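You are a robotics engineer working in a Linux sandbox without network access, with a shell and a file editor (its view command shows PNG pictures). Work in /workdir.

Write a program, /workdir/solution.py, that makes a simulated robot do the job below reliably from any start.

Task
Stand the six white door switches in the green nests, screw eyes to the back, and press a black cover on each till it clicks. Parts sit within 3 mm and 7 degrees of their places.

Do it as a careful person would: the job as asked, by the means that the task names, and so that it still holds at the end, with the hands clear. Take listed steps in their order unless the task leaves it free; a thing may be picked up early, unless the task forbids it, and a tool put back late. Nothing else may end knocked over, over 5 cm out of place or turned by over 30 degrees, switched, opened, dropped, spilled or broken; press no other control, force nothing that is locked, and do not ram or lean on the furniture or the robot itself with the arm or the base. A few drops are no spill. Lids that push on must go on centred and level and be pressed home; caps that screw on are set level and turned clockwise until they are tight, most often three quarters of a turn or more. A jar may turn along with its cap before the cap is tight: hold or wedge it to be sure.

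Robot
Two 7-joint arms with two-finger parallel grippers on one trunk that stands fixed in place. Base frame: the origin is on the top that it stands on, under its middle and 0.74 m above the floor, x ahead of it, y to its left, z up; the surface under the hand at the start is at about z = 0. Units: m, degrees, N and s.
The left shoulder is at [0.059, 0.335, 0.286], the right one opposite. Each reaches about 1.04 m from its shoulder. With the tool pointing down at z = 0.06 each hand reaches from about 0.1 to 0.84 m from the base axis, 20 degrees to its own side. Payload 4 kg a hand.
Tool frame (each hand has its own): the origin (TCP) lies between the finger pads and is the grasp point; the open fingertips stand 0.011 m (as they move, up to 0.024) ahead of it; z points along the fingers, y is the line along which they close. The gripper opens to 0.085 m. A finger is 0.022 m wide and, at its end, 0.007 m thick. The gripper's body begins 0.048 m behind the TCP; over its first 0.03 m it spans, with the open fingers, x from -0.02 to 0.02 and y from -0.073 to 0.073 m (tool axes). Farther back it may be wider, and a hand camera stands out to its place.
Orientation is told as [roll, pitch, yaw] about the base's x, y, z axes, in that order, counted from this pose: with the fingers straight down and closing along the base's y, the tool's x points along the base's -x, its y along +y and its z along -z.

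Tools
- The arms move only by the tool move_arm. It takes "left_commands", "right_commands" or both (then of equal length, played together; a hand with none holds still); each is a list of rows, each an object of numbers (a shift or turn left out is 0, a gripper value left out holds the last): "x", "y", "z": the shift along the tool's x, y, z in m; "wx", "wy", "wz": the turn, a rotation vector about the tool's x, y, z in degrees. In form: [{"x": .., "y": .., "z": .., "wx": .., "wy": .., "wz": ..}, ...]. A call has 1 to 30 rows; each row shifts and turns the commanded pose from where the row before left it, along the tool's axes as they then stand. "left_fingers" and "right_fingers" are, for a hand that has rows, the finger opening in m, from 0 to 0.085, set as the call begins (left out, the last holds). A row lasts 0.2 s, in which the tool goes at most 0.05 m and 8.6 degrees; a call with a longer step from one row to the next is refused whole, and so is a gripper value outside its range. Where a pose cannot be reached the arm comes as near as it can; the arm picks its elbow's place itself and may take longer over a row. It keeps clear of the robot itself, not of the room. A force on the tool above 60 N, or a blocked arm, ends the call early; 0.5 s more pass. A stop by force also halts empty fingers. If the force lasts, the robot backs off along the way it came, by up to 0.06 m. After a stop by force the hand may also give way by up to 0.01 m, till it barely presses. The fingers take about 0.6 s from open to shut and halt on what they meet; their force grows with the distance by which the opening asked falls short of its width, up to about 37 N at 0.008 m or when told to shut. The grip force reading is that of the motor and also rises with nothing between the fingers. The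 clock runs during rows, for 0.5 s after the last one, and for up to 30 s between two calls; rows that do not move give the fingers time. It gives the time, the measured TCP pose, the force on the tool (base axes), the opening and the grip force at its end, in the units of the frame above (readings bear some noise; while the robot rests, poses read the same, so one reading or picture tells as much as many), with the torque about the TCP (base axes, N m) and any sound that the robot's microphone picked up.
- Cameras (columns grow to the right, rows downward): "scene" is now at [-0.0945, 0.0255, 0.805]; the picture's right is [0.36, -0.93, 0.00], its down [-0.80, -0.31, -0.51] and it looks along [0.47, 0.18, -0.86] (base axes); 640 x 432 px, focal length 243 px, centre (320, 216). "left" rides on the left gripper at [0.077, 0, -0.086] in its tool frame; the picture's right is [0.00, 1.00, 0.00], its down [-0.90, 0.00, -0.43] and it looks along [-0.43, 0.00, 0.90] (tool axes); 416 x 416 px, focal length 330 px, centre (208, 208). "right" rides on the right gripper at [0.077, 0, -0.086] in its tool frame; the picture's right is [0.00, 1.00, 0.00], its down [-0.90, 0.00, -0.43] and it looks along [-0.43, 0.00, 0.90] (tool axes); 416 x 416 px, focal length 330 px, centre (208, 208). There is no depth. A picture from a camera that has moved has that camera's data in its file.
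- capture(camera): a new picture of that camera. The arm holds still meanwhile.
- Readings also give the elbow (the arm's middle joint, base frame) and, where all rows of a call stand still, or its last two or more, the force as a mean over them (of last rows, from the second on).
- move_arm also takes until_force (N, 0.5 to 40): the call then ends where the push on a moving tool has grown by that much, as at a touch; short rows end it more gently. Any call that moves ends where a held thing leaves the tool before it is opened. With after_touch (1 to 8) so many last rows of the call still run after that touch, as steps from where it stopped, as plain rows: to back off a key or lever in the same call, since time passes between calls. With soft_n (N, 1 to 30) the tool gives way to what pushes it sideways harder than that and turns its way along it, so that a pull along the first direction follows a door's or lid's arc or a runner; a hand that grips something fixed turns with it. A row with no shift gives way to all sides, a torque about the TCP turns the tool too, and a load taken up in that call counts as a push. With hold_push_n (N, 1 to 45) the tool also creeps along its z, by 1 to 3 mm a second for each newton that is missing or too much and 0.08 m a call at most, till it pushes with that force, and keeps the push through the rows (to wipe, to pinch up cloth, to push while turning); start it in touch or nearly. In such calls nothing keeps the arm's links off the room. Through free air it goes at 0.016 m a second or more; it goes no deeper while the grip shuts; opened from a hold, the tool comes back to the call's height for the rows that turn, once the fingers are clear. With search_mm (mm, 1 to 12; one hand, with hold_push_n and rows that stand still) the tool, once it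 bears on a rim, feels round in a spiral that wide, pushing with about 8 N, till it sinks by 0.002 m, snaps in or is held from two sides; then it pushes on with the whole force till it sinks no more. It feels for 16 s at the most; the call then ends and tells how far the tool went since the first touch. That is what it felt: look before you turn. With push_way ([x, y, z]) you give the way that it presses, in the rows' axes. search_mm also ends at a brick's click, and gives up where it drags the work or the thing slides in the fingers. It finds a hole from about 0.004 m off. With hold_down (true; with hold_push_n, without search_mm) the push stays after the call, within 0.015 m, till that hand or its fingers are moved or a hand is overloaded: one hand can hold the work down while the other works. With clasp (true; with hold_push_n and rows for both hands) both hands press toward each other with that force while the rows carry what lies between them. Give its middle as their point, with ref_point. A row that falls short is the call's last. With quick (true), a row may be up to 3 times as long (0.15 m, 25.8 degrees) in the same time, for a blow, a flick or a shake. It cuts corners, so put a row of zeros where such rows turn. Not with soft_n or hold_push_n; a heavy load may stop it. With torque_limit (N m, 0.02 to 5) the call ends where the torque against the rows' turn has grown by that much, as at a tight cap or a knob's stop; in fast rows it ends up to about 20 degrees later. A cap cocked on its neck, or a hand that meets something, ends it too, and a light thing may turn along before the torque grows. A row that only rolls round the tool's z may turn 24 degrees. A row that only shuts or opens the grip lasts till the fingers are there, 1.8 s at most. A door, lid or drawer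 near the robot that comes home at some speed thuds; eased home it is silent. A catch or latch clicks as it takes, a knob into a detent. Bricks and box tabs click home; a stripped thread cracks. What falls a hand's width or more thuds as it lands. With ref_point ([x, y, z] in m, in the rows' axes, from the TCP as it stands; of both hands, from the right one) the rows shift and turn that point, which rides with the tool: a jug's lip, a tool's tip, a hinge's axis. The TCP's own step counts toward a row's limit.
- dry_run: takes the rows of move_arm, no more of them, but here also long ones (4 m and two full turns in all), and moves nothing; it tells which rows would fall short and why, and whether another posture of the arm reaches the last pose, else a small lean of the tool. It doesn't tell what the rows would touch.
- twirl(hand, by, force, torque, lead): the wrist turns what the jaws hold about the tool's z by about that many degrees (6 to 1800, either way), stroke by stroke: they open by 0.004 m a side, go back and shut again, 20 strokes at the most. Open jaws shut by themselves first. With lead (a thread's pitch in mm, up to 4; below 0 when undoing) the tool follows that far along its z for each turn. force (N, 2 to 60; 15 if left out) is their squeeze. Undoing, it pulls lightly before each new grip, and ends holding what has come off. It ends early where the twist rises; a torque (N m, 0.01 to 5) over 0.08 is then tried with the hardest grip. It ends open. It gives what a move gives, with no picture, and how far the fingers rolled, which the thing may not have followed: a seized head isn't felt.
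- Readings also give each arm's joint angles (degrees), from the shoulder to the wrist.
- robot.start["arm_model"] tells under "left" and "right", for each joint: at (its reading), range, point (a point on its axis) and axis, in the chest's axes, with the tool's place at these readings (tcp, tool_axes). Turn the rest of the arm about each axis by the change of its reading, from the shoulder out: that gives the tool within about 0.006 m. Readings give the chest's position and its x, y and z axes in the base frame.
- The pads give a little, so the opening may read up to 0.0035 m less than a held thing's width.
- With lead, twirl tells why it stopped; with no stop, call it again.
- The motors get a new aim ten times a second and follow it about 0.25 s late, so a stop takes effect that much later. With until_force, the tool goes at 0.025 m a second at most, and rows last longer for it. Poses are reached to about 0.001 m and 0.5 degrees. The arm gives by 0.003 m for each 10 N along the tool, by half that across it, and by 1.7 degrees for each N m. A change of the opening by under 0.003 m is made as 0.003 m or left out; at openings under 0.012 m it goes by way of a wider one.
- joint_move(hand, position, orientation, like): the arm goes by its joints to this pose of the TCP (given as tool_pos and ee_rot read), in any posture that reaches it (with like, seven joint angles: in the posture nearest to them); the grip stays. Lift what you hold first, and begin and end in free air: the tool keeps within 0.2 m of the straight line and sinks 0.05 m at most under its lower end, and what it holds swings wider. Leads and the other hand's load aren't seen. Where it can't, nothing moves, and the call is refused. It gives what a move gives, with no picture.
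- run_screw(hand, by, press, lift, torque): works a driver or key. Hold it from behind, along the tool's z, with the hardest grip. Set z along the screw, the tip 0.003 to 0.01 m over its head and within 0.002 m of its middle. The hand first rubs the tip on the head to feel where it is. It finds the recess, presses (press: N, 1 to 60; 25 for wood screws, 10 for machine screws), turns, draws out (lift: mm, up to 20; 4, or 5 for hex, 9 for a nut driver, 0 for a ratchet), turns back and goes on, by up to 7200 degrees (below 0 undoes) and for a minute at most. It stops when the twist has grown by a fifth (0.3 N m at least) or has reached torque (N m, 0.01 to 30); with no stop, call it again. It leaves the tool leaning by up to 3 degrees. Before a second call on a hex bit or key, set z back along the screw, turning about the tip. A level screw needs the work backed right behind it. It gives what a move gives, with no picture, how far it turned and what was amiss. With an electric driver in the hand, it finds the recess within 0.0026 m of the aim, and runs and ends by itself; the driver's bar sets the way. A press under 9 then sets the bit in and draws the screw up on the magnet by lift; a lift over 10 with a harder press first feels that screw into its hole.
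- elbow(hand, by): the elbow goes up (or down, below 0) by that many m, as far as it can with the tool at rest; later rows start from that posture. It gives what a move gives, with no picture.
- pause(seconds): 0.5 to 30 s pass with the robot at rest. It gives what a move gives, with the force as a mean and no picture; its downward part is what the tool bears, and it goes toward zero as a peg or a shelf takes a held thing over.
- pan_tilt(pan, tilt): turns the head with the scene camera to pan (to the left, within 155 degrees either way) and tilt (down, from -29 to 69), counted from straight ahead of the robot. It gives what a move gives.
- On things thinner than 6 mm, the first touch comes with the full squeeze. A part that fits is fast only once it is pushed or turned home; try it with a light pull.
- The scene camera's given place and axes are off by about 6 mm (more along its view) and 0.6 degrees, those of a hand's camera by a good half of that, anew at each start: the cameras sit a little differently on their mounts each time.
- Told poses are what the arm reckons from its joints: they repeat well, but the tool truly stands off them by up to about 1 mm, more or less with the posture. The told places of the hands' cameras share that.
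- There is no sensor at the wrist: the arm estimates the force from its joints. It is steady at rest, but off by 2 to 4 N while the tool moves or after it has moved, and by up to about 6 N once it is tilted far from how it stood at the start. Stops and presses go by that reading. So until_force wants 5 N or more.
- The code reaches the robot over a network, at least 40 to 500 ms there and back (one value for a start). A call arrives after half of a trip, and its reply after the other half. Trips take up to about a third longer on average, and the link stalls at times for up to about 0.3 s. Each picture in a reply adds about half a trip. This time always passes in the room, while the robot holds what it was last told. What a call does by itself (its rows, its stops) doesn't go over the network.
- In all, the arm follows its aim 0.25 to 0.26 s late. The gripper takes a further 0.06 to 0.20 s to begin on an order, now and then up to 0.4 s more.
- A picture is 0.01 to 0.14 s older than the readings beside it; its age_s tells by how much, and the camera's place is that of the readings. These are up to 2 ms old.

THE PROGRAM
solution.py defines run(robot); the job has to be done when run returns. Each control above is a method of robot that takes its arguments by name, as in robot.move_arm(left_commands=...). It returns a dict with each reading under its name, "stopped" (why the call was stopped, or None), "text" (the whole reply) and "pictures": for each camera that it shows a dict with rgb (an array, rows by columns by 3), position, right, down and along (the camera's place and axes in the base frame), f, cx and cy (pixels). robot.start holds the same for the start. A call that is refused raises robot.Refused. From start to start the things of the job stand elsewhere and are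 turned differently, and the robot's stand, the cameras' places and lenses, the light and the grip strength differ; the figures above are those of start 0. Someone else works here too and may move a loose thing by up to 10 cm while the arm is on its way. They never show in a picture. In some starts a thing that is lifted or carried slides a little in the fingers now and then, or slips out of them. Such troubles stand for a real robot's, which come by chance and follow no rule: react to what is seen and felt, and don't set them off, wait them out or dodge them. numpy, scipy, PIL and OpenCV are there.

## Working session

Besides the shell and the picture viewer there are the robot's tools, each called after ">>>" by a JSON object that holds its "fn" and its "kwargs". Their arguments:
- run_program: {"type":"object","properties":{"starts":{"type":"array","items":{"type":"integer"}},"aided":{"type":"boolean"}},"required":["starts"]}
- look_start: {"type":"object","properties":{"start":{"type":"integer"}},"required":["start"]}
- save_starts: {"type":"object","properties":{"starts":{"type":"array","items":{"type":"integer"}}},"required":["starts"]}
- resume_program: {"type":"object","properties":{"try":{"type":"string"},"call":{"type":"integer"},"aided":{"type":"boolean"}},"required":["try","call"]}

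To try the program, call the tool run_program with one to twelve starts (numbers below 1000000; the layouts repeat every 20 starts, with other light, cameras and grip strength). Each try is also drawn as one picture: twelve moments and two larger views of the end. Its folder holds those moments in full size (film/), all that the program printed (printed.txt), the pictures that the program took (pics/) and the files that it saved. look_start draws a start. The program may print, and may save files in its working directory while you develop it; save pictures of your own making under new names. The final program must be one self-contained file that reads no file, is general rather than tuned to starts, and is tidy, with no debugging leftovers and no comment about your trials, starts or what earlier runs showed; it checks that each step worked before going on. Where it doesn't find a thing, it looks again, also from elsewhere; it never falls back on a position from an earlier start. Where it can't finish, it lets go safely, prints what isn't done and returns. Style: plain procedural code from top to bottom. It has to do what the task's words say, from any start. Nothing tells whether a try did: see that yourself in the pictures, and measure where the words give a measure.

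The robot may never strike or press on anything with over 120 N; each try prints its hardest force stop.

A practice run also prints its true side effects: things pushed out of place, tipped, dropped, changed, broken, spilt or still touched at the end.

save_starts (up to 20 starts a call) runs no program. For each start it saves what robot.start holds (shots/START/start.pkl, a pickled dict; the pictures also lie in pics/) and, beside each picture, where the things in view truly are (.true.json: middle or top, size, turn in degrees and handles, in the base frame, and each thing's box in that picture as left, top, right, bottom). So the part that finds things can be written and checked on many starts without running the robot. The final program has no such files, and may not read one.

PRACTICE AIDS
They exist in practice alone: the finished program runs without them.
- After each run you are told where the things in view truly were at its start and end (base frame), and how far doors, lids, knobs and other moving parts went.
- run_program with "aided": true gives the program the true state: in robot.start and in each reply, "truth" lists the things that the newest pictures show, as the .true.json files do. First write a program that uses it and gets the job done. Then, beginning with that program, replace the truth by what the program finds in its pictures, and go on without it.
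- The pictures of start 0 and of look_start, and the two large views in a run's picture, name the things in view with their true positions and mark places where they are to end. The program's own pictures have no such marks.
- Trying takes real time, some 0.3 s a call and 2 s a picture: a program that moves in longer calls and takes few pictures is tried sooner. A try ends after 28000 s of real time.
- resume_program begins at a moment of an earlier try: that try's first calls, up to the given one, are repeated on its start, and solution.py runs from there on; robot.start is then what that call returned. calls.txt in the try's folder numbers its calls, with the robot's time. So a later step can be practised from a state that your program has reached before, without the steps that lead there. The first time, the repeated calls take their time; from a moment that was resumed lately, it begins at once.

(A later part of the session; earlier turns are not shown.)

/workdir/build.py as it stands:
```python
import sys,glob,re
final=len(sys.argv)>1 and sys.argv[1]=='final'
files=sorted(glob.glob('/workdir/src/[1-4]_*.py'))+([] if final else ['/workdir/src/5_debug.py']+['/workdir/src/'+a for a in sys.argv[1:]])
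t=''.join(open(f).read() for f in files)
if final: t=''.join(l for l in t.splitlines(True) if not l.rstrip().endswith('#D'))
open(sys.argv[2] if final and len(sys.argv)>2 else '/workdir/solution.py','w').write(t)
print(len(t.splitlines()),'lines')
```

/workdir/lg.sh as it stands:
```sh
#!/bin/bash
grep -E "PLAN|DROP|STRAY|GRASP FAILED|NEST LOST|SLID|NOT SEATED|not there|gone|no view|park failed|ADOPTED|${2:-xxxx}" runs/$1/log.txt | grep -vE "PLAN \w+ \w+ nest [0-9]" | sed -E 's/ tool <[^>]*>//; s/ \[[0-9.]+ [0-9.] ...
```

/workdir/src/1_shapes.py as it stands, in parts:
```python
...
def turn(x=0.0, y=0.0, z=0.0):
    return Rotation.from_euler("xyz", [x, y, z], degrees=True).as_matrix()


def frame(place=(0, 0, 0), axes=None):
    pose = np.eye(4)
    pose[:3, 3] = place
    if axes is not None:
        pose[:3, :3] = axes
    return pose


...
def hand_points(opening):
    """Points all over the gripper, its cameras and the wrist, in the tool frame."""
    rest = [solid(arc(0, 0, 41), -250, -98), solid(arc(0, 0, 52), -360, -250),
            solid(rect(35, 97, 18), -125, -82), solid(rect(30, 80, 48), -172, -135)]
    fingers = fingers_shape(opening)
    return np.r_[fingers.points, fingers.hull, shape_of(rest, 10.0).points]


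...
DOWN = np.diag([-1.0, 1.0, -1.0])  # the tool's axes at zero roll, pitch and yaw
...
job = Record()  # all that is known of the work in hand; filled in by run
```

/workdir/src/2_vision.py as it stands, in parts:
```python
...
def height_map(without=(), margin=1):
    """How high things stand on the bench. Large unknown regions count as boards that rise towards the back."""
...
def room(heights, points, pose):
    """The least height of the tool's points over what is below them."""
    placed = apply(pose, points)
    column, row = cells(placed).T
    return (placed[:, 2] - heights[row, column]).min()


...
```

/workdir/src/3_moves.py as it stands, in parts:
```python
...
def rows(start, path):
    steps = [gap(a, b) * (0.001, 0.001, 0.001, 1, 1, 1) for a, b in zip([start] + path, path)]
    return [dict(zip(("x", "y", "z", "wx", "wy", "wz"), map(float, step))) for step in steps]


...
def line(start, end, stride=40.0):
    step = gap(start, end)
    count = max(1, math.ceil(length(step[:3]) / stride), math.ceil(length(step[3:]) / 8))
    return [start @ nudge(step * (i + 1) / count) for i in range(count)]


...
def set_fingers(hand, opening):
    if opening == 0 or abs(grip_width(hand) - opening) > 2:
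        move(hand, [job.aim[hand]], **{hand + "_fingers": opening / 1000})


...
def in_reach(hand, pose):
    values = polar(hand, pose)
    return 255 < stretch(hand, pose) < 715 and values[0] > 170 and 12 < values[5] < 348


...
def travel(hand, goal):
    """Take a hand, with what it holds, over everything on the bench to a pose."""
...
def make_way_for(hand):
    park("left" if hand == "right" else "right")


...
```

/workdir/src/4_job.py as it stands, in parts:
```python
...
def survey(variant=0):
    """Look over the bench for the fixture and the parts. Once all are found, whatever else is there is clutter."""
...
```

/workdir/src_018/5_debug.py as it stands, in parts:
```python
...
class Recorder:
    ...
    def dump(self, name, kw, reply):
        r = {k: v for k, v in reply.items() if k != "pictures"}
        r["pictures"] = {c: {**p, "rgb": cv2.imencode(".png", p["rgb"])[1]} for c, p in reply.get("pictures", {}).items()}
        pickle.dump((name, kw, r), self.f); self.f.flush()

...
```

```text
truly, at the end (base frame, m): white door switch middle [0.238, 0.08, 0.024], turned 0.0 degrees; white door switch middle [0.313, 0.08, 0.024], turned 0.0 degrees; black switch cover middle [0.238, 0.134, 0.041], turned 0.0 degrees; black switch cover middle [0.313, 0.08, 0.041], turned 0.0 degrees; black switch cover middle [0.239, 0.027, 0.041], turned 1.0 degrees; black switch cover middle [0.238, 0.08, 0.041], turned 0.0 degrees; black switch cover middle [0.313, 0.134, 0.041], turned 0.0 degrees; black switch cover middle [0.312, 0.027, 0.041], turned 0.0 degrees; leaflet middle [0.487, -0.43, 0.133], turned -90.0 degrees; leaflet middle [0.417, 0.71, 0.133], turned -90.0 degrees; yellow slider middle [0.338, -0.29, 0.008], turned -100.0 degrees; white terminal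 base middle [0.283, -0.315, 0.014], turned -82.0 degrees; steel spring middle [0.283, -0.255, 0.007], turned -90.0 degrees; black plunger middle [0.213, -0.333, 0.035], turned -90.0 degrees; grey returnable box middle [0.164, 0.704, 0.02], turned -90.0 degrees; long divider middle [0.053, 0.602, 0.019], turned -90.0 degrees
truly, parts that move: fifth switch plunger slides from 0 (shut) to 8 (open) mm: 0 at the start, 0 to 7.7 on the way, 0 at the end; fifth cover tip slides from 0 (shut) to 4 (open) mm: 0 at the start, 0 to 0 on the way, 0 at the end; sixth switch plunger slides from 0 (shut) to 8 (open) mm: 0 at the start, 0 to 0 on the way, 0 at the end; third switch plunger slides from 0 (shut) to 8 (open) mm: 0 at the start, 0 to 0 on the way, 0 at the end; third cover tip slides from 0 (shut) to 4 (open) mm: 0 at the start, 0 to 0 on the way, 0 at the end; first cover tip slides from 0 (shut) to 4 (open) mm: 0 at the start, 0 to 0 on the way, 0 at the end; second cover tip slides from 0 (shut) to 4 (open) mm: 0 at the start, 0 to 0 on the way, 0 at the end; fourth cover tip slides from 0 (shut) to 4 (open) mm: 0 at the start, 0 to 0 on the way, 0 at the end
Every nest has its switch.
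Every nest has its cover.

start 204: the program ran to its end; ended at 505 s after 324 calls; force stops 0; side effects: none; picture: runs/019_start204/film.png
truly, at the start (base frame, m): white door switch middle [0.242, 0.089, 0.008], turned 13.0 degrees; white door switch middle [0.242, 0.024, 0.008], turned 1.0 degrees; white door switch middle [0.322, 0.087, 0.008], turned -20.0 degrees; white door switch middle [0.322, 0.024, 0.008], turned -4.0 degrees; white door switch middle [0.402, 0.087, 0.008], turned -20.0 degrees; white door switch middle [0.402, 0.024, 0.008], turned 7.0 degrees; black switch cover middle [0.191, 0.154, 0.008], turned 144.0 degrees; black switch cover middle [0.214, 0.238, 0.008], turned -45.0 degrees; black switch cover middle [0.266, 0.458, 0.008], turned 35.0 degrees; black switch cover middle [0.336, 0.354, 0.008], turned -23.0 degrees; black switch cover middle [0.141, 0.221, 0.008], turned -118.0 degrees; sixth switch plunger middle [0.406, 0.025, 0.031], slid to 0.0 (shut 0.0, open 0.008); fifth switch plunger middle [0.405, 0.086, 0.031], slid to 0.0 (shut 0.0, open 0.008); fourth switch plunger middle [0.326, 0.024, 0.031], slid to 0.0 (shut 0.0, open 0.008); third switch plunger middle [0.325, 0.086, 0.031], slid to 0.0 (shut 0.0, open 0.008); leaflet middle [0.577, 0.277, 0.133], turned -88.0 degrees
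truly, at the end (base frame, m): white door switch middle [0.288, 0.176, 0.024], turned 0.0 degrees; white door switch middle [0.363, 0.23, 0.024], turned 0.0 degrees; white door switch middle [0.363, 0.284, 0.024], turned 0.0 degrees; white door switch middle [0.363, 0.177, 0.024], turned 0.0 degrees; black switch cover middle [0.289, 0.23, 0.041], turned 0.0 degrees; black switch cover middle [0.363, 0.177, 0.041], turned 0.0 degrees; black switch cover middle [0.363, 0.284, 0.041], turned 0.0 degrees; black switch cover middle [0.363, 0.23, 0.041], turned 0.0 degrees; black switch cover middle [0.288, 0.284, 0.041], turned 0.0 degrees; black switch cover middle [0.288, 0.176, 0.041], turned 0.0 degrees; leaflet middle [0.537, -0.28, 0.133], turned -90.0 degrees; white terminal base middle [0.333, -0.165, 0.014], turned -82.0 degrees; black plunger middle [0.263, -0.183, 0.035], turned -90.0 degrees; yellow slider middle [0.388, -0.14, 0.008], turned -100.0 degrees; leaflet middle [0.466, 0.86, 0.133], turned -90.0 degrees; third cover tip middle [0.349, 0.284, 0.051], slid to 0.0 (shut 0.0, open 0.004)
truly, parts that move: sixth switch plunger slides from 0 (shut) to 8 (open) mm: 0 at the start, 0 to 0 on the way, 0 at the end; fifth switch plunger slides from 0 (shut) to 8 (open) mm: 0 at the start, 0 to 7.8 on the way, 0 at the end; fourth switch plunger slides from 0 (shut) to 8 (open) mm: 0 at the start, 0 to 0 on the way, 0 at the end; third switch plunger slides from 0 (shut) to 8 (open) mm: 0 at the start, 0 to 0 on the way, 0 at the end; sixth cover tip slides from 0 (shut) to 4 (open) mm: 0 at the start, 0 to 0 on the way, 0 at the end; third cover tip slides from 0 (shut) to 4 (open) mm: 0 at the start, 0 to 0 on the way, 0 at the end; fourth cover tip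 slides from 0 (shut) to 4 (open) mm: 0 at the start, 0 to 0 on the way, 0 at the end; first cover tip slides from 0 (shut) to 4 (open) mm: 0 at the start, 0 to 0 on the way, 0 at the end
Every nest has its switch.
Every nest has its cover.

start 205: the program ran to its end; ended at 817 s after 618 calls; force stops 0; side effects: none; picture: runs/019_start205/film.png
truly, at the start (base frame, m): white door switch middle [0.242, -0.011, 0.008], turned 13.0 degrees; white door switch middle [0.242, -0.076, 0.008], turned 1.0 degrees; white door switch middle [0.322, -0.013, 0.008], turned -20.0 degrees; white door switch middle [0.322, -0.076, 0.008], turned -4.0 degrees; white door switch middle [0.402, -0.013, 0.008], turned -20.0 degrees; white door switch middle [0.402, -0.076, 0.008], turned 7.0 degrees; black switch cover middle [0.286, 0.333, 0.008], turned 71.0 degrees; black switch cover middle [0.163, 0.014, 0.008], turned 44.0 degrees; black switch cover middle [0.203, 0.424, 0.008], turned 133.0 degrees; black switch cover middle [0.152, 0.34, 0.008], turned -144.0 degrees; black switch cover middle [0.15, 0.09, 0.008], turned -92.0 degrees; black switch cover middle [0.394, 0.336, 0.008], turned 123.0 degrees; fifth switch plunger middle [0.405, -0.014, 0.031], slid to 0.0 (shut 0.0, open 0.008); third switch plunger middle [0.325, -0.014, 0.031], slid to 0.0 (shut 0.0, open 0.008); sixth switch plunger middle [0.406, -0.075, 0.031], slid to 0.0 (shut 0.0, open 0.008); fourth switch plunger middle [0.326, -0.076, 0.031], slid to 0.0 (shut 0.0, open 0.008)
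truly, at the end (base frame, m): white door switch middle [0.289, 0.076, 0.024], turned 0.0 degrees; black switch cover middle [0.362, 0.13, 0.041], turned 0.0 degrees; black switch cover middle [0.288, 0.184, 0.041], turned 0.0 degrees; black switch cover middle [0.289, 0.131, 0.041], turned 0.0 degrees; black switch cover middle [0.152, 0.34, 0.008], turned -144.0 degrees; black switch cover middle [0.362, 0.076, 0.041], turned 0.0 degrees; black switch cover middle [0.363, 0.184, 0.041], turned 0.0 degrees; leaflet middle [0.537, -0.38, 0.133], turned -90.0 degrees; leaflet middle [0.467, 0.76, 0.133], turned -90.0 degrees; yellow slider middle [0.388, -0.24, 0.008], turned -100.0 degrees; white terminal base middle [0.333, -0.265, 0.014], turned -82.0 degrees; black plunger middle [0.263, -0.283, 0.035], turned -90.0 degrees; steel spring middle [0.333, -0.205, 0.007], turned -90.0 degrees; brass contact middle [0.263, -0.203, 0.02], turned -90.0 degrees; grey returnable box middle [0.214, 0.754, 0.02], turned -90.0 degrees; long divider middle [0.103, 0.652, 0.019], turned -90.0 degrees
truly, parts that move: fifth switch plunger slides from 0 (shut) to 8 (open) mm: 0 at the start, 0 to 6.7 on the way, 0 at the end; third switch plunger slides from 0 (shut) to 8 (open) mm: 0 at the start, 0 to 0 on the way, 0 at the end; sixth switch plunger slides from 0 (shut) to 8 (open) mm: 0 at the start, 0 to 0 on the way, 0 at the end; fourth switch plunger slides from 0 (shut) to 8 (open) mm: 0 at the start, 0 to 0 on the way, 0 at the end; sixth cover tip slides from 0 (shut) to 4 (open) mm: 0 at the start, 0 to 0 on the way, 0 at the end; first cover tip slides from 0 (shut) to 4 (open) mm: 0 at the start, 0 to 0 on the way, 0 at the end; fifth cover tip slides from 0 (shut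) to 4 (open) mm: 0 at the start, 0 to 0 on the way, 0 at the end; second cover tip slides from 0 (shut) to 4 (open) mm: 0 at the start, 0 to 0 on the way, 0 at the end
Every nest has its switch.
Not done: the cover is not fitted in 1 of the six nests.

start 206: the program ran to its end; ended at 582 s after 331 calls; force stops 0; side effects: none; picture: runs/019_start206/film.png
truly, at the start (base frame, m): white door switch middle [0.242, 0.039, 0.008], turned 13.0 degrees; white door switch middle [0.242, -0.026, 0.008], turned 1.0 degrees; white door switch middle [0.322, 0.037, 0.008], turned -20.0 degrees; white door switch middle [0.322, -0.026, 0.008], turned -4.0 degrees; white door switch middle [0.402, 0.037, 0.008], turned -20.0 degrees; white door switch middle [0.402, -0.026, 0.008], turned 7.0 degrees; black switch cover middle [0.146, 0.114, 0.008], turned -179.0 degrees; black switch cover middle [0.226, 0.304, 0.008], turned -145.0 degrees; black switch cover middle [0.145, 0.242, 0.008], turned 156.0 degrees; black switch cover middle [0.462, 0.435, 0.008], turned -33.0 degrees; black switch cover middle [0.39, 0.421, 0.008], turned -39.0 degrees; black switch cover middle [0.155, 0.355, 0.008], turned 57.0 degrees; fifth switch plunger middle [0.405, 0.036, 0.031], slid to 0.0 (shut 0.0, open 0.008); sixth switch plunger middle [0.406, -0.025, 0.031], slid to 0.0 (shut 0.0, open 0.008); third switch plunger middle [0.325, 0.036, 0.031], slid to 0.0 (shut 0.0, open 0.008); fourth switch plunger middle [0.326, -0.026, 0.031], slid to 0.0 (shut 0.0, open 0.008)
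truly, at the end (base frame, m): white door switch middle [0.288, 0.234, 0.024], turned 0.0 degrees; white door switch middle [0.288, 0.126, 0.024], turned 0.0 degrees; white door switch middle [0.363, 0.235, 0.024], turned 0.0 degrees; white door switch middle [0.289, 0.179, 0.024], turned -1.0 degrees; white door switch middle [0.363, 0.18, 0.024], turned 0.0 degrees; white door switch middle [0.363, 0.125, 0.024], turned 0.0 degrees; black switch cover middle [0.289, 0.179, 0.041], turned -1.0 degrees; black switch cover middle [0.363, 0.125, 0.041], turned 0.0 degrees; black switch cover middle [0.288, 0.234, 0.041], turned 0.0 degrees; black switch cover middle [0.363, 0.235, 0.041], turned 0.0 degrees; black switch cover middle [0.363, 0.18, 0.041], turned 0.0 degrees; black switch cover middle [0.288, 0.126, 0.041], turned 0.0 degrees; leaflet middle [0.537, -0.33, 0.133], turned -90.0 degrees; white terminal base middle [0.333, -0.215, 0.014], turned -82.0 degrees; yellow slider middle [0.388, -0.19, 0.008], turned -100.0 degrees; leaflet middle [0.467, 0.81, 0.133], turned -90.0 degrees
truly, parts that move: fifth switch plunger slides from 0 (shut) to 8 (open) mm: 0 at the start, 0 to 0 on the way, 0 at the end; sixth switch plunger slides from 0 (shut) to 8 (open) mm: 0 at the start, 0 to 0 on the way, 0 at the end; third switch plunger slides from 0 (shut) to 8 (open) mm: 0 at the start, 0 to 0 on the way, 0 at the end; fourth switch plunger slides from 0 (shut) to 8 (open) mm: 0 at the start, 0 to 0 on the way, 0 at the end; fourth cover tip slides from 0 (shut) to 4 (open) mm: 0 at the start, 0 to 0 on the way, 0 at the end; fifth cover tip slides from 0 (shut) to 4 (open) mm: 0 at the start, 0 to 0 on the way, 0 at the end; second cover tip slides from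 0 (shut) to 4 (open) mm: 0 at the start, 0 to 0 on the way, 0 at the end; first cover tip slides from 0 (shut) to 4 (open) mm: 0 at the start, 0 to 0 on the way, 0 at the end
Every nest has its switch.
Every nest has its cover.

start 207: the program ran to its end; ended at 427 s after 312 calls; force stops 0; side effects: none; picture: runs/019_start207/film.png
truly, at the start (base frame, m): white door switch middle [0.192, -0.061, 0.008], turned 13.0 degrees; white door switch middle [0.192, -0.126, 0.008], turned 1.0 degrees; white door switch middle [0.272, -0.063, 0.008], turned -20.0 degrees; white door switch middle [0.272, -0.126, 0.008], turned -4.0 degrees; white door switch middle [0.352, -0.063, 0.008], turned -20.0 degrees; white door switch middle [0.352, -0.126, 0.008], turned 7.0 degrees; black switch cover middle [0.28, 0.205, 0.008], turned 105.0 degrees; black switch cover middle [0.173, 0.174, 0.008], turned -109.0 degrees; black switch cover middle [-0.001, 0.218, 0.008], turned 144.0 degrees; black switch cover middle [0.13, 0.091, 0.008], turned -106.0 degrees; black switch cover middle [0.293, 0.326, 0.008], turned 122.0 degrees; black switch cover middle [0.109, 0.188, 0.008], turned 177.0 degrees; leaflet middle [0.541, 0.142, 0.133], turned -78.0 degrees; fifth switch plunger middle [0.355, -0.064, 0.031], slid to 0.0 (shut 0.0, open 0.008); sixth switch plunger middle [0.356, -0.125, 0.031], slid to 0.0 (shut 0.0, open 0.008); third switch plunger middle [0.275, -0.064, 0.031], slid to 0.0 (shut 0.0, open 0.008)
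truly, at the end (base frame, m): white door switch middle [0.238, 0.08, 0.024], turned 0.0 degrees; white door switch middle [0.313, 0.026, 0.024], turned 0.0 degrees; white door switch middle [0.239, 0.027, 0.024], turned 0.0 degrees; white door switch middle [0.313, 0.135, 0.024], turned 0.0 degrees; white door switch middle [0.312, 0.081, 0.024], turned 0.0 degrees; black switch cover middle [0.312, 0.081, 0.041], turned 0.0 degrees; black switch cover middle [0.239, 0.027, 0.041], turned 0.0 degrees; black switch cover middle [0.313, 0.026, 0.041], turned 0.0 degrees; black switch cover middle [0.238, 0.08, 0.041], turned 0.0 degrees; black switch cover middle [0.313, 0.135, 0.041], turned 0.0 degrees; black switch cover middle [0.238, 0.134, 0.041], turned 0.0 degrees; leaflet middle [0.487, -0.43, 0.133], turned -90.0 degrees; leaflet middle [0.416, 0.71, 0.133], turned -90.0 degrees; yellow slider middle [0.338, -0.29, 0.008], turned -100.0 degrees; white terminal base middle [0.283, -0.315, 0.014], turned -82.0 degrees; steel spring middle [0.283, -0.255, 0.007], turned -90.0 degrees
truly, parts that move: fifth switch plunger slides from 0 (shut) to 8 (open) mm: 0 at the start, 0 to 7.4 on the way, 0 at the end; sixth switch plunger slides from 0 (shut) to 8 (open) mm: 0 at the start, 0 to 0 on the way, 0 at the end; third switch plunger slides from 0 (shut) to 8 (open) mm: 0 at the start, 0 to 0 on the way, 0 at the end; first cover tip slides from 0 (shut) to 4 (open) mm: 0 at the start, 0 to 0 on the way, 0 at the end; fifth cover tip slides from 0 (shut) to 4 (open) mm: 0 at the start, 0 to 0 on the way, 0 at the end; second cover tip slides from 0 (shut) to 4 (open) mm: 0 at the start, 0 to 0 on the way, 0 at the end; fourth cover tip slides from 0 (shut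) to 4 (open) mm: 0 at the start, 0 to 0 on the way, 0 at the end; sixth cover tip slides from 0 (shut) to 4 (open) mm: 0 at the start, 0 to 0 on the way, 0 at the end
Every nest has its switch.
Every nest has its cover.

start 208: the program ran to its end; ended at 594 s after 352 calls; force stops 0; side effects: none; picture: runs/019_start208/film.png
truly, at the start (base frame, m): white door switch middle [0.242, 0.089, 0.008], turned 13.0 degrees; white door switch middle [0.242, 0.024, 0.008], turned 1.0 degrees; white door switch middle [0.322, 0.087, 0.008], turned -20.0 degrees; white door switch middle [0.322, 0.024, 0.008], turned -4.0 degrees; white door switch middle [0.402, 0.087, 0.008], turned -20.0 degrees; white door switch middle [0.402, 0.024, 0.008], turned 7.0 degrees; black switch cover middle [0.163, 0.272, 0.008], turned -24.0 degrees; black switch cover middle [0.484, 0.474, 0.008], turned -146.0 degrees; black switch cover middle [0.207, 0.216, 0.008], turned 9.0 degrees; black switch cover middle [0.378, 0.388, 0.008], turned -88.0 degrees; sixth switch plunger middle [0.406, 0.025, 0.031], slid to 0.0 (shut 0.0, open 0.008); fourth switch plunger middle [0.326, 0.024, 0.031], slid to 0.0 (shut 0.0, open 0.008); fifth switch plunger middle [0.405, 0.086, 0.031], slid to 0.0 (shut 0.0, open 0.008); third switch plunger middle [0.325, 0.086, 0.031], slid to 0.0 (shut 0.0, open 0.008); second cover tip middle [0.496, 0.482, 0.018], slid to 0.0 (shut 0.0, open 0.004); leaflet middle [0.551, 0.156, 0.133], turned -89.0 degrees
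truly, at the end (base frame, m): white door switch middle [0.289, 0.176, 0.024], turned 0.0 degrees; white door switch middle [0.363, 0.175, 0.024], turned -1.0 degrees; black switch cover middle [0.362, 0.284, 0.041], turned 0.0 degrees; black switch cover middle [0.362, 0.23, 0.041], turned 0.0 degrees; black switch cover middle [0.289, 0.176, 0.041], turned 0.0 degrees; black switch cover middle [0.288, 0.284, 0.041], turned 0.0 degrees; black switch cover middle [0.288, 0.23, 0.041], turned 0.0 degrees; black switch cover middle [0.363, 0.175, 0.041], turned 0.0 degrees; leaflet middle [0.537, -0.28, 0.133], turned -90.0 degrees; white terminal base middle [0.333, -0.165, 0.014], turned -82.0 degrees; black plunger middle [0.263, -0.183, 0.035], turned -90.0 degrees; yellow slider middle [0.388, -0.14, 0.008], turned -100.0 degrees; leaflet middle [0.467, 0.86, 0.133], turned -90.0 degrees; first cover tip middle [0.349, 0.284, 0.051], slid to 0.0 (shut 0.0, open 0.004); brass contact middle [0.263, -0.141, 0.02], turned -90.0 degrees; steel spring middle [0.333, -0.105, 0.007], turned -90.0 degrees
truly, parts that move: sixth switch plunger slides from 0 (shut) to 8 (open) mm: 0 at the start, 0 to 0 on the way, 0 at the end; fourth switch plunger slides from 0 (shut) to 8 (open) mm: 0 at the start, 0 to 0 on the way, 0 at the end; fifth switch plunger slides from 0 (shut) to 8 (open) mm: 0 at the start, 0 to 0 on the way, 0 at the end; third switch plunger slides from 0 (shut) to 8 (open) mm: 0 at the start, 0 to 0 on the way, 0 at the end; second cover tip slides from 0 (shut) to 4 (open) mm: 0 at the start, 0 to 0 on the way, 0 at the end; sixth cover tip slides from 0 (shut) to 4 (open) mm: 0 at the start, 0 to 0 on the way, 0 at the end; fifth cover tip slides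 from 0 (shut) to 4 (open) mm: 0 at the start, 0 to 0 on the way, 0 at the end; third cover tip slides from 0 (shut) to 4 (open) mm: 0 at the start, 0 to 0 on the way, 0 at the end
Every nest has its switch.
Every nest has its cover.

start 209: the program ran to its end; ended at 464 s after 325 calls; force stops 0; side effects: none; picture: runs/019_start209/film.png
truly, at the start (base frame, m): white door switch middle [0.242, -0.061, 0.008], turned 13.0 degrees; white door switch middle [0.242, -0.126, 0.008], turned 1.0 degrees; white door switch middle [0.322, -0.063, 0.008], turned -20.0 degrees; white door switch middle [0.322, -0.126, 0.008], turned -4.0 degrees; white door switch middle [0.402, -0.063, 0.008], turned -20.0 degrees; white door switch middle [0.402, -0.126, 0.008], turned 7.0 degrees; black switch cover middle [0.217, 0.011, 0.008], turned 68.0 degrees; black switch cover middle [0.297, 0.261, 0.008], turned 0.0 degrees; black switch cover middle [0.137, 0.029, 0.008], turned 120.0 degrees; black switch cover middle [0.166, 0.158, 0.008], turned -64.0 degrees; black switch cover middle [0.126, 0.253, 0.008], turned -43.0 degrees; black switch cover middle [0.212, 0.09, 0.008], turned 175.0 degrees; sixth switch plunger middle [0.406, -0.125, 0.031], slid to 0.0 (shut 0.0, open 0.008); fifth switch plunger middle [0.405, -0.064, 0.031], slid to 0.0 (shut 0.0, open 0.008); leaflet middle [0.565, 0.036, 0.133], turned -86.0 degrees; steel spring middle [0.333, -0.255, 0.007], turned -90.0 degrees
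truly, at the end (base frame, m): white door switch middle [0.289, 0.026, 0.024], turned 0.0 degrees; white door switch middle [0.363, 0.026, 0.024], turned 0.0 degrees; white door switch middle [0.288, 0.08, 0.024], turned 0.0 degrees; white door switch middle [0.363, 0.133, 0.024], turned 0.0 degrees; white door switch middle [0.363, 0.08, 0.024], turned 0.0 degrees; black switch cover middle [0.289, 0.026, 0.041], turned 0.0 degrees; black switch cover middle [0.363, 0.133, 0.041], turned 0.0 degrees; black switch cover middle [0.288, 0.08, 0.041], turned 0.0 degrees; black switch cover middle [0.363, 0.026, 0.041], turned 0.0 degrees; black switch cover middle [0.363, 0.08, 0.041], turned 0.0 degrees; black switch cover middle [0.289, 0.134, 0.041], turned 0.0 degrees; leaflet middle [0.537, -0.43, 0.133], turned -90.0 degrees; leaflet middle [0.467, 0.71, 0.133], turned -90.0 degrees; yellow slider middle [0.388, -0.29, 0.008], turned -100.0 degrees; red push seal middle [0.234, 0.542, 0.018], turned -90.0 degrees; white terminal base middle [0.333, -0.315, 0.014], turned -82.0 degrees
truly, parts that move: sixth switch plunger slides from 0 (shut) to 8 (open) mm: 0 at the start, 0 to 0 on the way, 0 at the end; fifth switch plunger slides from 0 (shut) to 8 (open) mm: 0 at the start, 0 to 0 on the way, 0 at the end; fourth cover tip slides from 0 (shut) to 4 (open) mm: 0 at the start, 0 to 0 on the way, 0 at the end; sixth cover tip slides from 0 (shut) to 4 (open) mm: 0 at the start, 0 to 0 on the way, 0 at the end; fifth cover tip slides from 0 (shut) to 4 (open) mm: 0 at the start, 0 to 0 on the way, 0 at the end; second switch plunger slides from 0 (shut) to 8 (open) mm: 0 at the start, 0 to 0 on the way, 0 at the end; first switch plunger slides from 0 (shut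) to 8 (open) mm: 0 at the start, 0 to 0 on the way, 0 at the end; first cover tip slides from 0 (shut) to 4 (open) mm: 0 at the start, 0 to 0 on the way, 0 at the end
Every nest has its switch.
Every nest has its cover.

start 210: the program ran to its end; ended at 641 s after 362 calls; force stops 0; side effects: none; picture: runs/019_start210/film.png
truly, at the start (base frame, m): white door switch middle [0.192, -0.061, 0.008], turned 13.0 degrees; white door switch middle [0.192, -0.126, 0.008], turned 1.0 degrees; white door switch middle [0.272, -0.063, 0.008], turned -20.0 degrees; white door switch middle [0.272, -0.126, 0.008], turned -4.0 degrees; white door switch middle [0.352, -0.063, 0.008], turned -20.0 degrees; white door switch middle [0.352, -0.126, 0.008], turned 7.0 degrees; black switch cover middle [0.014, 0.16, 0.008], turned -26.0 degrees; black switch cover middle [0.152, 0.179, 0.008], turned -99.0 degrees; black switch cover middle [0.273, 0.303, 0.008], turned 5.0 degrees; black switch cover middle [0.422, 0.335, 0.008], turned -94.0 degrees; black switch cover middle [0.238, 0.225, 0.008], turned 115.0 degrees; black switch cover middle [0.106, 0.08, 0.008], turned -55.0 degrees; fifth switch plunger middle [0.355, -0.064, 0.031], slid to 0.0 (shut 0.0, open 0.008); leaflet middle [0.54, 0.068, 0.133], turned -100.0 degrees; leaflet middle [0.417, 0.71, 0.133], turned -90.0 degrees; sixth switch plunger middle [0.356, -0.125, 0.031], slid to 0.0 (shut 0.0, open 0.008)
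truly, at the end (base frame, m): white door switch middle [0.238, 0.134, 0.024], turned 1.0 degrees; white door switch middle [0.239, 0.08, 0.024], turned 0.0 degrees; white door switch middle [0.312, 0.135, 0.024], turned 1.0 degrees; white door switch middle [0.312, 0.081, 0.024], turned 1.0 degrees; white door switch middle [0.313, 0.027, 0.024], turned 0.0 degrees; black switch cover middle [0.239, 0.08, 0.041], turned 0.0 degrees; black switch cover middle [0.238, 0.134, 0.041], turned 1.0 degrees; black switch cover middle [0.312, 0.081, 0.041], turned 0.0 degrees; black switch cover middle [0.312, 0.134, 0.041], turned 0.0 degrees; black switch cover middle [0.313, 0.027, 0.041], turned 0.0 degrees; black switch cover middle [0.239, 0.026, 0.041], turned 0.0 degrees; leaflet middle [0.487, -0.43, 0.133], turned -90.0 degrees; leaflet middle [0.417, 0.71, 0.133], turned -90.0 degrees; yellow slider middle [0.338, -0.29, 0.008], turned -100.0 degrees; white terminal base middle [0.283, -0.315, 0.014], turned -82.0 degrees; steel spring middle [0.283, -0.255, 0.007], turned -90.0 degrees
truly, parts that move: fifth switch plunger slides from 0 (shut) to 8 (open) mm: 0 at the start, 0 to 0 on the way, 0 at the end; sixth switch plunger slides from 0 (shut) to 8 (open) mm: 0 at the start, 0 to 0 on the way, 0 at the end; fourth cover tip slides from 0 (shut) to 4 (open) mm: 0 at the start, 0 to 0 on the way, 0 at the end; third cover tip slides from 0 (shut) to 4 (open) mm: 0 at the start, 0 to 0 on the way, 0 at the end; second cover tip slides from 0 (shut) to 4 (open) mm: 0 at the start, 0 to 0 on the way, 0 at the end; fifth cover tip slides from 0 (shut) to 4 (open) mm: 0 at the start, 0 to 0 on the way, 0 at the end; sixth cover tip slides from 0 (shut) to 4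 (open) mm: 0 at the start, 0 to 0 on the way, 0 at the end; first cover tip slides from 0 (shut) to 4 (open) mm: 0 at the start, 0 to 0 on the way, 0 at the end
Every nest has its switch.
Every nest has its cover.

start 211: the program ran to its end; ended at 447 s after 328 calls; force stops 0; side effects: none; picture: runs/019_start211/film.png
truly, at the start (base frame, m): white door switch middle [0.242, -0.011, 0.008], turned 13.0 degrees; white door switch middle [0.242, -0.076, 0.008], turned 1.0 degrees; white door switch middle [0.322, -0.013, 0.008], turned -20.0 degrees; white door switch middle [0.322, -0.076, 0.008], turned -4.0 degrees; white door switch middle [0.402, -0.013, 0.008], turned -20.0 degrees; white door switch middle [0.402, -0.076, 0.008], turned 7.0 degrees; black switch cover middle [0.381, 0.391, 0.008], turned -171.0 degrees; black switch cover middle [0.366, 0.278, 0.008], turned -1.0 degrees; black switch cover middle [0.536, 0.383, 0.008], turned -130.0 degrees; black switch cover middle [0.277, 0.283, 0.008], turned 171.0 degrees; black switch cover middle [0.288, 0.396, 0.008], turned 157.0 degrees; black switch cover middle [0.215, 0.106, 0.008], turned 111.0 degrees; fifth switch plunger middle [0.405, -0.014, 0.031], slid to 0.0 (shut 0.0, open 0.008); third switch plunger middle [0.325, -0.014, 0.031], slid to 0.0 (shut 0.0, open 0.008); sixth switch plunger middle [0.406, -0.075, 0.031], slid to 0.0 (shut 0.0, open 0.008); fourth switch plunger middle [0.326, -0.076, 0.031], slid to 0.0 (shut 0.0, open 0.008)
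truly, at the end (base frame, m): white door switch middle [0.289, 0.077, 0.024], turned 0.0 degrees; white door switch middle [0.288, 0.129, 0.024], turned -1.0 degrees; white door switch middle [0.363, 0.184, 0.024], turned 0.0 degrees; white door switch middle [0.363, 0.13, 0.024], turned 0.0 degrees; white door switch middle [0.362, 0.076, 0.024], turned 0.0 degrees; black switch cover middle [0.363, 0.13, 0.041], turned 0.0 degrees; black switch cover middle [0.289, 0.185, 0.041], turned 0.0 degrees; black switch cover middle [0.363, 0.184, 0.041], turned 0.0 degrees; black switch cover middle [0.288, 0.129, 0.041], turned -1.0 degrees; black switch cover middle [0.362, 0.076, 0.041], turned 0.0 degrees; black switch cover middle [0.289, 0.077, 0.041], turned 0.0 degrees; leaflet middle [0.537, -0.38, 0.133], turned -90.0 degrees; leaflet middle [0.467, 0.76, 0.133], turned -90.0 degrees; yellow slider middle [0.388, -0.24, 0.008], turned -100.0 degrees; white terminal base middle [0.333, -0.265, 0.014], turned -82.0 degrees; black plunger middle [0.263, -0.283, 0.035], turned -90.0 degrees
truly, parts that move: fifth switch plunger slides from 0 (shut) to 8 (open) mm: 0 at the start, 0 to 0 on the way, 0 at the end; third switch plunger slides from 0 (shut) to 8 (open) mm: 0 at the start, 0 to 0 on the way, 0 at the end; sixth switch plunger slides from 0 (shut) to 8 (open) mm: 0 at the start, 0 to 0 on the way, 0 at the end; fourth switch plunger slides from 0 (shut) to 8 (open) mm: 0 at the start, 0 to 0 on the way, 0 at the end; first cover tip slides from 0 (shut) to 4 (open) mm: 0 at the start, 0 to 0 on the way, 0 at the end; fifth cover tip slides from 0 (shut) to 4 (open) mm: 0 at the start, 0 to 0 on the way, 0 at the end; third cover tip slides from 0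 (shut) to 4 (open) mm: 0 at the start, 0 to 0 on the way, 0 at the end; sixth cover tip slides from 0 (shut) to 4 (open) mm: 0 at the start, 0 to 0 on the way, 0 at the end
Every nest has its switch.
Every nest has its cover.
```

```bash
cd /workdir; ls runs/019_start205 | tr '\n' ' '; ls runs/019_start205/pics | wc -l;  awk '{print $1,$4}' runs/019_start205/calls.txt | awk '{if($2!=p){printf "%s:%s ",$1,substr($2,1,3)}; p=$2}' | tail -c 1500; grep -c dry_run runs/019_start205/calls.txt; python3 build.py
```

```text
calls.txt film film.png pics printed.txt solution.py 172
cap 195:mov 202:cap 203:dry 205:mov 206:cap 207:mov 211:dry 212:mov 214:cap 215:mov 225:cap 226:dry 228:mov 229:cap 230:mov 234:dry 235:mov 237:cap 238:mov 248:cap 249:dry 251:mov 252:cap 253:mov 257:dry 258:mov 262:dry 263:mov 265:cap 266:dry 267:mov 268:dry 269:mov 270:cap 271:mov 275:dry 276:mov 278:cap 279:mov 286:cap 287:dry 290:mov 291:cap 292:mov 294:dry 295:mov 297:cap 298:dry 301:mov 302:dry 303:mov 304:dry 321:mov 323:cap 324:dry 325:mov 326:cap 327:dry 328:mov 329:cap 330:dry 331:mov 332:dry 333:mov 335:cap 336:dry 337:mov 339:dry 340:mov 342:cap 343:dry 344:mov 346:cap 347:dry 348:mov 349:cap 350:dry 351:mov 352:cap 353:dry 354:mov 355:dry 374:mov 375:cap 376:dry 377:mov 378:cap 379:dry 380:mov 381:cap 382:dry 383:mov 384:dry 385:mov 387:cap 388:dry 389:mov 391:dry 392:mov 394:cap 395:dry 396:mov 398:cap 399:dry 400:mov 402:cap 403:dry 410:mov 411:dry 424:mov 425:cap 426:dry 427:mov 428:dry 447:mov 448:cap 449:dry 453:mov 454:dry 470:mov 471:cap 472:dry 473:mov 474:cap 475:dry 476:mov 477:cap 478:dry 479:mov 480:dry 481:mov 484:cap 485:dry 486:mov 488:dry 489:mov 492:cap 493:dry 494:mov 497:cap 498:dry 499:mov 500:cap 501:dry 508:mov 510:dry 517:mov 518:cap 519:dry 523:mov 525:dry 541:mov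 542:cap 543:dry 544:mov 545:cap 546:dry 547:mov 548:cap 549:dry 550:mov 551:dry 552:mov 554:cap 555:dry 556:mov 558:dry 559:mov 561:cap 562:dry 563:mov 565:cap 566:dry 567:mov 569:cap 570:dry 577:mov 578:dry 591:mov 592:cap 593:dry 594:mov 595:dry 614:mov 616:cap 617:dry 618:mov 262
1562 lines
```

>>> {"fn": "run_program", "kwargs": {"starts": [205], "aided": true}}

```text
start 205: the program ran to its end; ended at 589 s after 400 calls; force stops 0; side effects: none; picture: runs/020_start205/film.png
truly, at the start (base frame, m): white door switch middle [0.242, -0.011, 0.008], turned 13.0 degrees; white door switch middle [0.242, -0.076, 0.008], turned 1.0 degrees; white door switch middle [0.322, -0.013, 0.008], turned -20.0 degrees; white door switch middle [0.322, -0.076, 0.008], turned -4.0 degrees; white door switch middle [0.402, -0.013, 0.008], turned -20.0 degrees; white door switch middle [0.402, -0.076, 0.008], turned 7.0 degrees; black switch cover middle [0.286, 0.333, 0.008], turned 71.0 degrees; black switch cover middle [0.163, 0.014, 0.008], turned 44.0 degrees; black switch cover middle [0.203, 0.424, 0.008], turned 133.0 degrees; black switch cover middle [0.152, 0.34, 0.008], turned -144.0 degrees; black switch cover middle [0.15, 0.09, 0.008], turned -92.0 degrees; black switch cover middle [0.394, 0.336, 0.008], turned 123.0 degrees; fifth switch plunger middle [0.405, -0.014, 0.031], slid to 0.0 (shut 0.0, open 0.008); third switch plunger middle [0.325, -0.014, 0.031], slid to 0.0 (shut 0.0, open 0.008); sixth switch plunger middle [0.406, -0.075, 0.031], slid to 0.0 (shut 0.0, open 0.008); fourth switch plunger middle [0.326, -0.076, 0.031], slid to 0.0 (shut 0.0, open 0.008)
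truly, at the end (base frame, m): black switch cover middle [0.363, 0.131, 0.041], turned 0.0 degrees; black switch cover middle [0.288, 0.184, 0.041], turned 0.0 degrees; black switch cover middle [0.289, 0.131, 0.041], turned 2.0 degrees; black switch cover middle [0.288, 0.076, 0.041], turned 0.0 degrees; black switch cover middle [0.363, 0.076, 0.041], turned 1.0 degrees; black switch cover middle [0.363, 0.184, 0.041], turned 0.0 degrees; leaflet middle [0.537, -0.38, 0.133], turned -90.0 degrees; leaflet middle [0.467, 0.76, 0.133], turned -90.0 degrees; yellow slider middle [0.388, -0.24, 0.008], turned -100.0 degrees; white terminal base middle [0.333, -0.265, 0.014], turned -82.0 degrees; black plunger middle [0.263, -0.283, 0.035], turned -90.0 degrees; steel spring middle [0.333, -0.205, 0.007], turned -90.0 degrees; brass contact middle [0.263, -0.203, 0.02], turned -90.0 degrees; grey returnable box middle [0.214, 0.754, 0.02], turned -90.0 degrees; long divider middle [0.103, 0.652, 0.019], turned -90.0 degrees; short divider middle [0.069, 0.652, 0.019], turned -90.0 degrees
truly, parts that move: fifth switch plunger slides from 0 (shut) to 8 (open) mm: 0 at the start, 0 to 7.3 on the way, 0 at the end; third switch plunger slides from 0 (shut) to 8 (open) mm: 0 at the start, 0 to 0 on the way, 0 at the end; sixth switch plunger slides from 0 (shut) to 8 (open) mm: 0 at the start, 0 to 0 on the way, 0 at the end; fourth switch plunger slides from 0 (shut) to 8 (open) mm: 0 at the start, 0 to 0 on the way, 0 at the end; sixth cover tip slides from 0 (shut) to 4 (open) mm: 0 at the start, 0 to 0 on the way, 0 at the end; first cover tip slides from 0 (shut) to 4 (open) mm: 0 at the start, 0 to 0 on the way, 0 at the end; fifth cover tip slides from 0 (shut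) to 4 (open) mm: 0 at the start, 0 to 0 on the way, 0 at the end; second cover tip slides from 0 (shut) to 4 (open) mm: 0 at the start, 0 to 0 on the way, 0 at the end
Every nest has its switch.
Every nest has its cover.
```

```bash
cd /workdir; grep -E "PLAN|SURVEY|dry run|no view|park|FAILED|LOST|UNFOLD|not there|gone" runs/020_start205/log.txt | sed -E 's/^ *([0-9]+) +[0-9]+\/ *[0-9]+/\1/; s/\.[0-9]([ |>])/\1/g; s/\(1 is at the shoulder\)//; s/row [0-9, ]+\(//' | cut -c1-150 | awk '{k=$2 $3 $4; if(k==p && $2=="dry"){n++; if(n>1) next} else {if(n>1) print "   ... "n" more"; n=0}; p=k; print}' | head -60; ls runs/019_start205/pics | sed -n '100,172p' | grep png | tr '\n' ' '
```

```text
27 SURVEY [[cover 0.73] [cover 0.75] [cover 0.77] [cover 0.71] [cover 0.78] [cover 0.83] [switch 0.83] [switch 0.78] [switch 0.83] [switch 0.84] [swit
28 PLAN switch left nest 1 part <386 -6 3|0 43 -20> tool <409 -14 42|180 -19 159> to <354 129 10|0 -0 -0> 17 33 lean 19 24
48 PLAN switch left nest 2 part <386 -76 3|0 43 6> tool <409 -74 42|180 -19 -174> to <354 75 10|-0 -0 -0> 17 33 lean 19 24
66 PLAN switch left nest 0 part <307 -7 3|0 43 -19> tool <331 -16 39|180 -28 160> to <354 184 10|0 -0 -0> 17 33 lean 28 15
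84 PLAN switch left nest 5 part <226 -15 3|0 43 13> tool <251 -9 39|-180 -28 -166> to <280 76 9|0 -0 -0> 17 33 lean 28 15
106 PLAN switch right nest 3 part <306 -75 3|-0 43 -4> tool <332 -77 39|180 -28 175> to <280 183 10|0 -0 -0> 17 33 lean 28 15
114 PLAN switch right nest 3 part <306 -75 3|-0 43 -4> tool <332 -77 39|180 -28 175> to <280 183 10|0 -0 -0> 17 33 lean 28 15
133 PLAN switch right nest 4 part <226 -76 3|0 43 0> tool <252 -76 39|180 -28 -179> to <280 130 10|0 -0 0> 17 33 lean 28 15
154 PLAN cover left nest 0 part <393 335 0|0 0 123> tool <395 333 25|180 0 -56> to <362 184 33|0 -0 0> 22 37 lean 0 0
182 PLAN cover right nest 1 part <286 333 0|0 0 70> tool <285 331 25|180 0 70> to <362 130 33|0 -0 -0> 22 37 lean 0 0
204 PLAN cover right nest 2 part <149 91 0|0 0 -92> tool <150 94 25|180 0 87> to <364 75 33|-0 -0 0> 22 37 lean 0 0
226 PLAN cover right nest 3 part <162 13 0|0 0 44> tool <160 11 25|-180 0 -135> to <289 184 33|0 -0 0> 22 37 lean 0 0
249 PLAN cover right nest None part <204 423 0|0 0 132> tool <208 418 28|180 -30 132> to <199 130 2|0 0 0> 22 37 lean 30 30
267 PLAN cover right nest 4 part <199 130 0|-0 0 0> tool <196 130 25|-180 0 -180> to <289 130 33|0 -0 0> 22 37 lean 0 0
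288     dry run right 27 row 11: the arm would meet the robot's body; short by 0.01 m and 5 degrees; another posture of the arm reaches the last pose)
289     dry run right 21 row 7: the arm would meet the robot's body; short by 0.009 m and 5 degrees; another posture of the arm reaches the last pose)
290 PLAN cover right nest None part <151 340 0|0 0 -144> tool <155 336 24|-180 -42 125> to <196 128 2|0 0 -90> 50 57 lean 42 42
292     dry run right 27 row 11: the arm would meet the robot's body; short by 0.01 m and 5 degrees; another posture of the arm reaches the last pose)
293     dry run right 21 row 7: the arm would meet the robot's body; short by 0.009 m and 5 degrees; another posture of the arm reaches the last pose)
   ... 2 more
297 PLAN cover left nest None part <151 340 0|0 0 -144> tool <155 336 24|-180 -42 125> to <194 160 2|0 0 180> 50 57 lean 42 42
299     dry run right 20 row 8: the arm would meet the robot's body; short by 0.012 m and 0 degrees; another posture of the arm reaches the last pose)
300     dry run right 22 row 8: the arm would meet the robot's body; short by 0.01 m and 0 degrees; another posture of the arm reaches the last pose)
   ... 2 more
302     dry run left 23 row 14: the arm would meet the robot's body; short by 0.007 m and 1 degrees; another posture of the arm reaches the last pose)
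303     dry run right 25 row 11: the arm would meet the robot's body; short by 0.004 m and 1 degrees; another posture of the arm reaches the last pose
304     dry run left 24 row 15: the arm would meet the robot's body; short by 0.006 m and 1 degrees; another posture of the arm reaches the last pose)
305     dry run right 18 row 11: the arm would meet the robot's body; short by 0.004 m and 1 degrees; another posture of the arm reaches the last pose
306     dry run left 19 row 8: the arm would meet the robot's body; short by 0.006 m and 1 degrees; another posture of the arm reaches the last pose)
307     dry run right 19 row 12: the arm would meet the robot's body; short by 0.036 m and 0 degrees; another posture of the arm reaches the last pose
308     dry run left 19 row 8: the arm would meet the robot's body; short by 0.004 m and 1 degrees; another posture of the arm reaches the last pose)
309     dry run right 25 row 9: the arm would meet the robot's body; short by 0.039 m and 0 degrees; another posture of the arm reaches the last pose)
310     dry run left 26 row 5: the arm would meet the robot's body; short by 0.004 m and 1 degrees; another posture of the arm reaches the last pose)
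311     dry run right 20 row 8: the arm would meet the robot's body; short by 0.013 m and 0 degrees; another posture of the arm reaches the last pose)
312     dry run right 22 row 8: the arm would meet the robot's body; short by 0.012 m and 0 degrees; another posture of the arm reaches the last pose)
   ... 3 more
314 NO PLAN [<151 340 0|0 0 -144>]
342 SURVEY [[cover 0.83]]
351     dry run right 20 row 8: the arm would meet the robot's body; short by 0.009 m and 0 degrees; another posture of the arm reaches the last pose)
352 PLAN cover right nest None part <152 340 0|0 0 -143> tool <171 354 26|180 0 36> to <198 131 2|0 0 45> 22 37 lean 0 0
372 PLAN cover right nest 5 part <199 133 0|0 0 45> tool <196 131 25|-180 0 -134> to <288 76 33|0 -0 0> 22 37 lean 0 0
324_right.png 330_right.png 336_right.png 363_left.png 366_left.png 369_left.png 376_right.png 383_left.png 388_left.png 391_left.png 394_left.png 418_left.png 421_left.png 424_left.png 430_right.png 438_left.png 442_left.png 446_left.png 470_left.png 493_right.png 517_left.png 520_left.png 523_left.png 530_right.png 539_left.png 544_left.png 547_left.png 566_right.png 590_left.png 593_left.png 596_left.png 603_right.png 610_left.png 614_left.png 619_left.png 642_left.png 666_right.png 
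```

View /workdir/runs/019_start205/film.png

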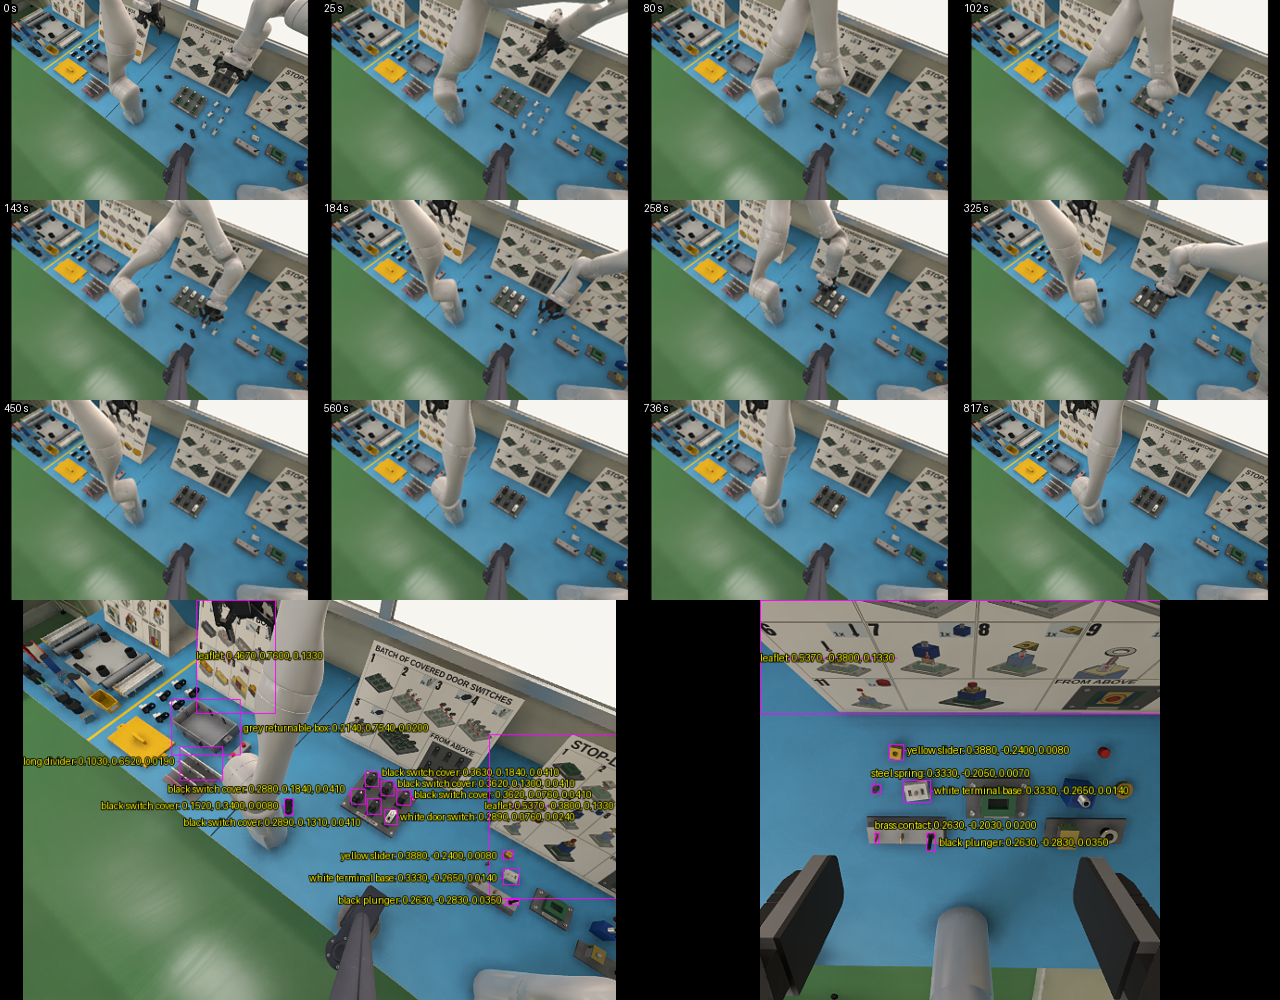

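```bash
cd /workdir; cat > src/x_probe.py <<'E'


# ---- test: probe the room that the robot keeps round its body
def assemble():
    survey(0)
    rng, out = np.random.default_rng(1), []
    for hand in ("right", "left"):
        make_way_for(hand)
        for k in range(14):
            for _ in range(500):
                lean, az = rng.uniform(0, 45), rng.uniform(-80, 60)
                axes = turn(z=az) @ turn(y=lean) @ turn(z=-az) @ turn(z=rng.uniform(0, 360)) @ DOWN
                bearing = rng.uniform(-70, 30)
                place = np.array([60, 330, 0]) + turn(z=bearing)[:, 0] * 200 + (0, 0, 95)
                pose = frame(place, axes)
                if in_reach(hand, pose) and room(height_map(), hand_points(37), pose) > 12 and travel(hand, pose):
                    break
            set_fingers(hand, 37)
            for j in range(12):
                goal = pose.copy()
                goal[:3, 3] = (60 + rng.uniform(-20, 20), 330 + rng.uniform(-70, 70), rng.choice([25, 25, 70, 70, 120, 180]))
                path = [frame(a[:3, 3], axes) for a in line(pose, goal, 10)][:30]
                answer = job.robot.dry_run(**{hand + "_commands": rows(job.aim[hand], path)})
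                out.append((hand, pose, path, answer.get(hand + " hand would fall short"), job.reading))
    for o in out: o[4].pop("pictures", None)
    pickle.dump(out, open("probe.pkl", "wb"))
    raise Stop
E
python3 build.py x_probe.py
```

```text
1589 lines
```

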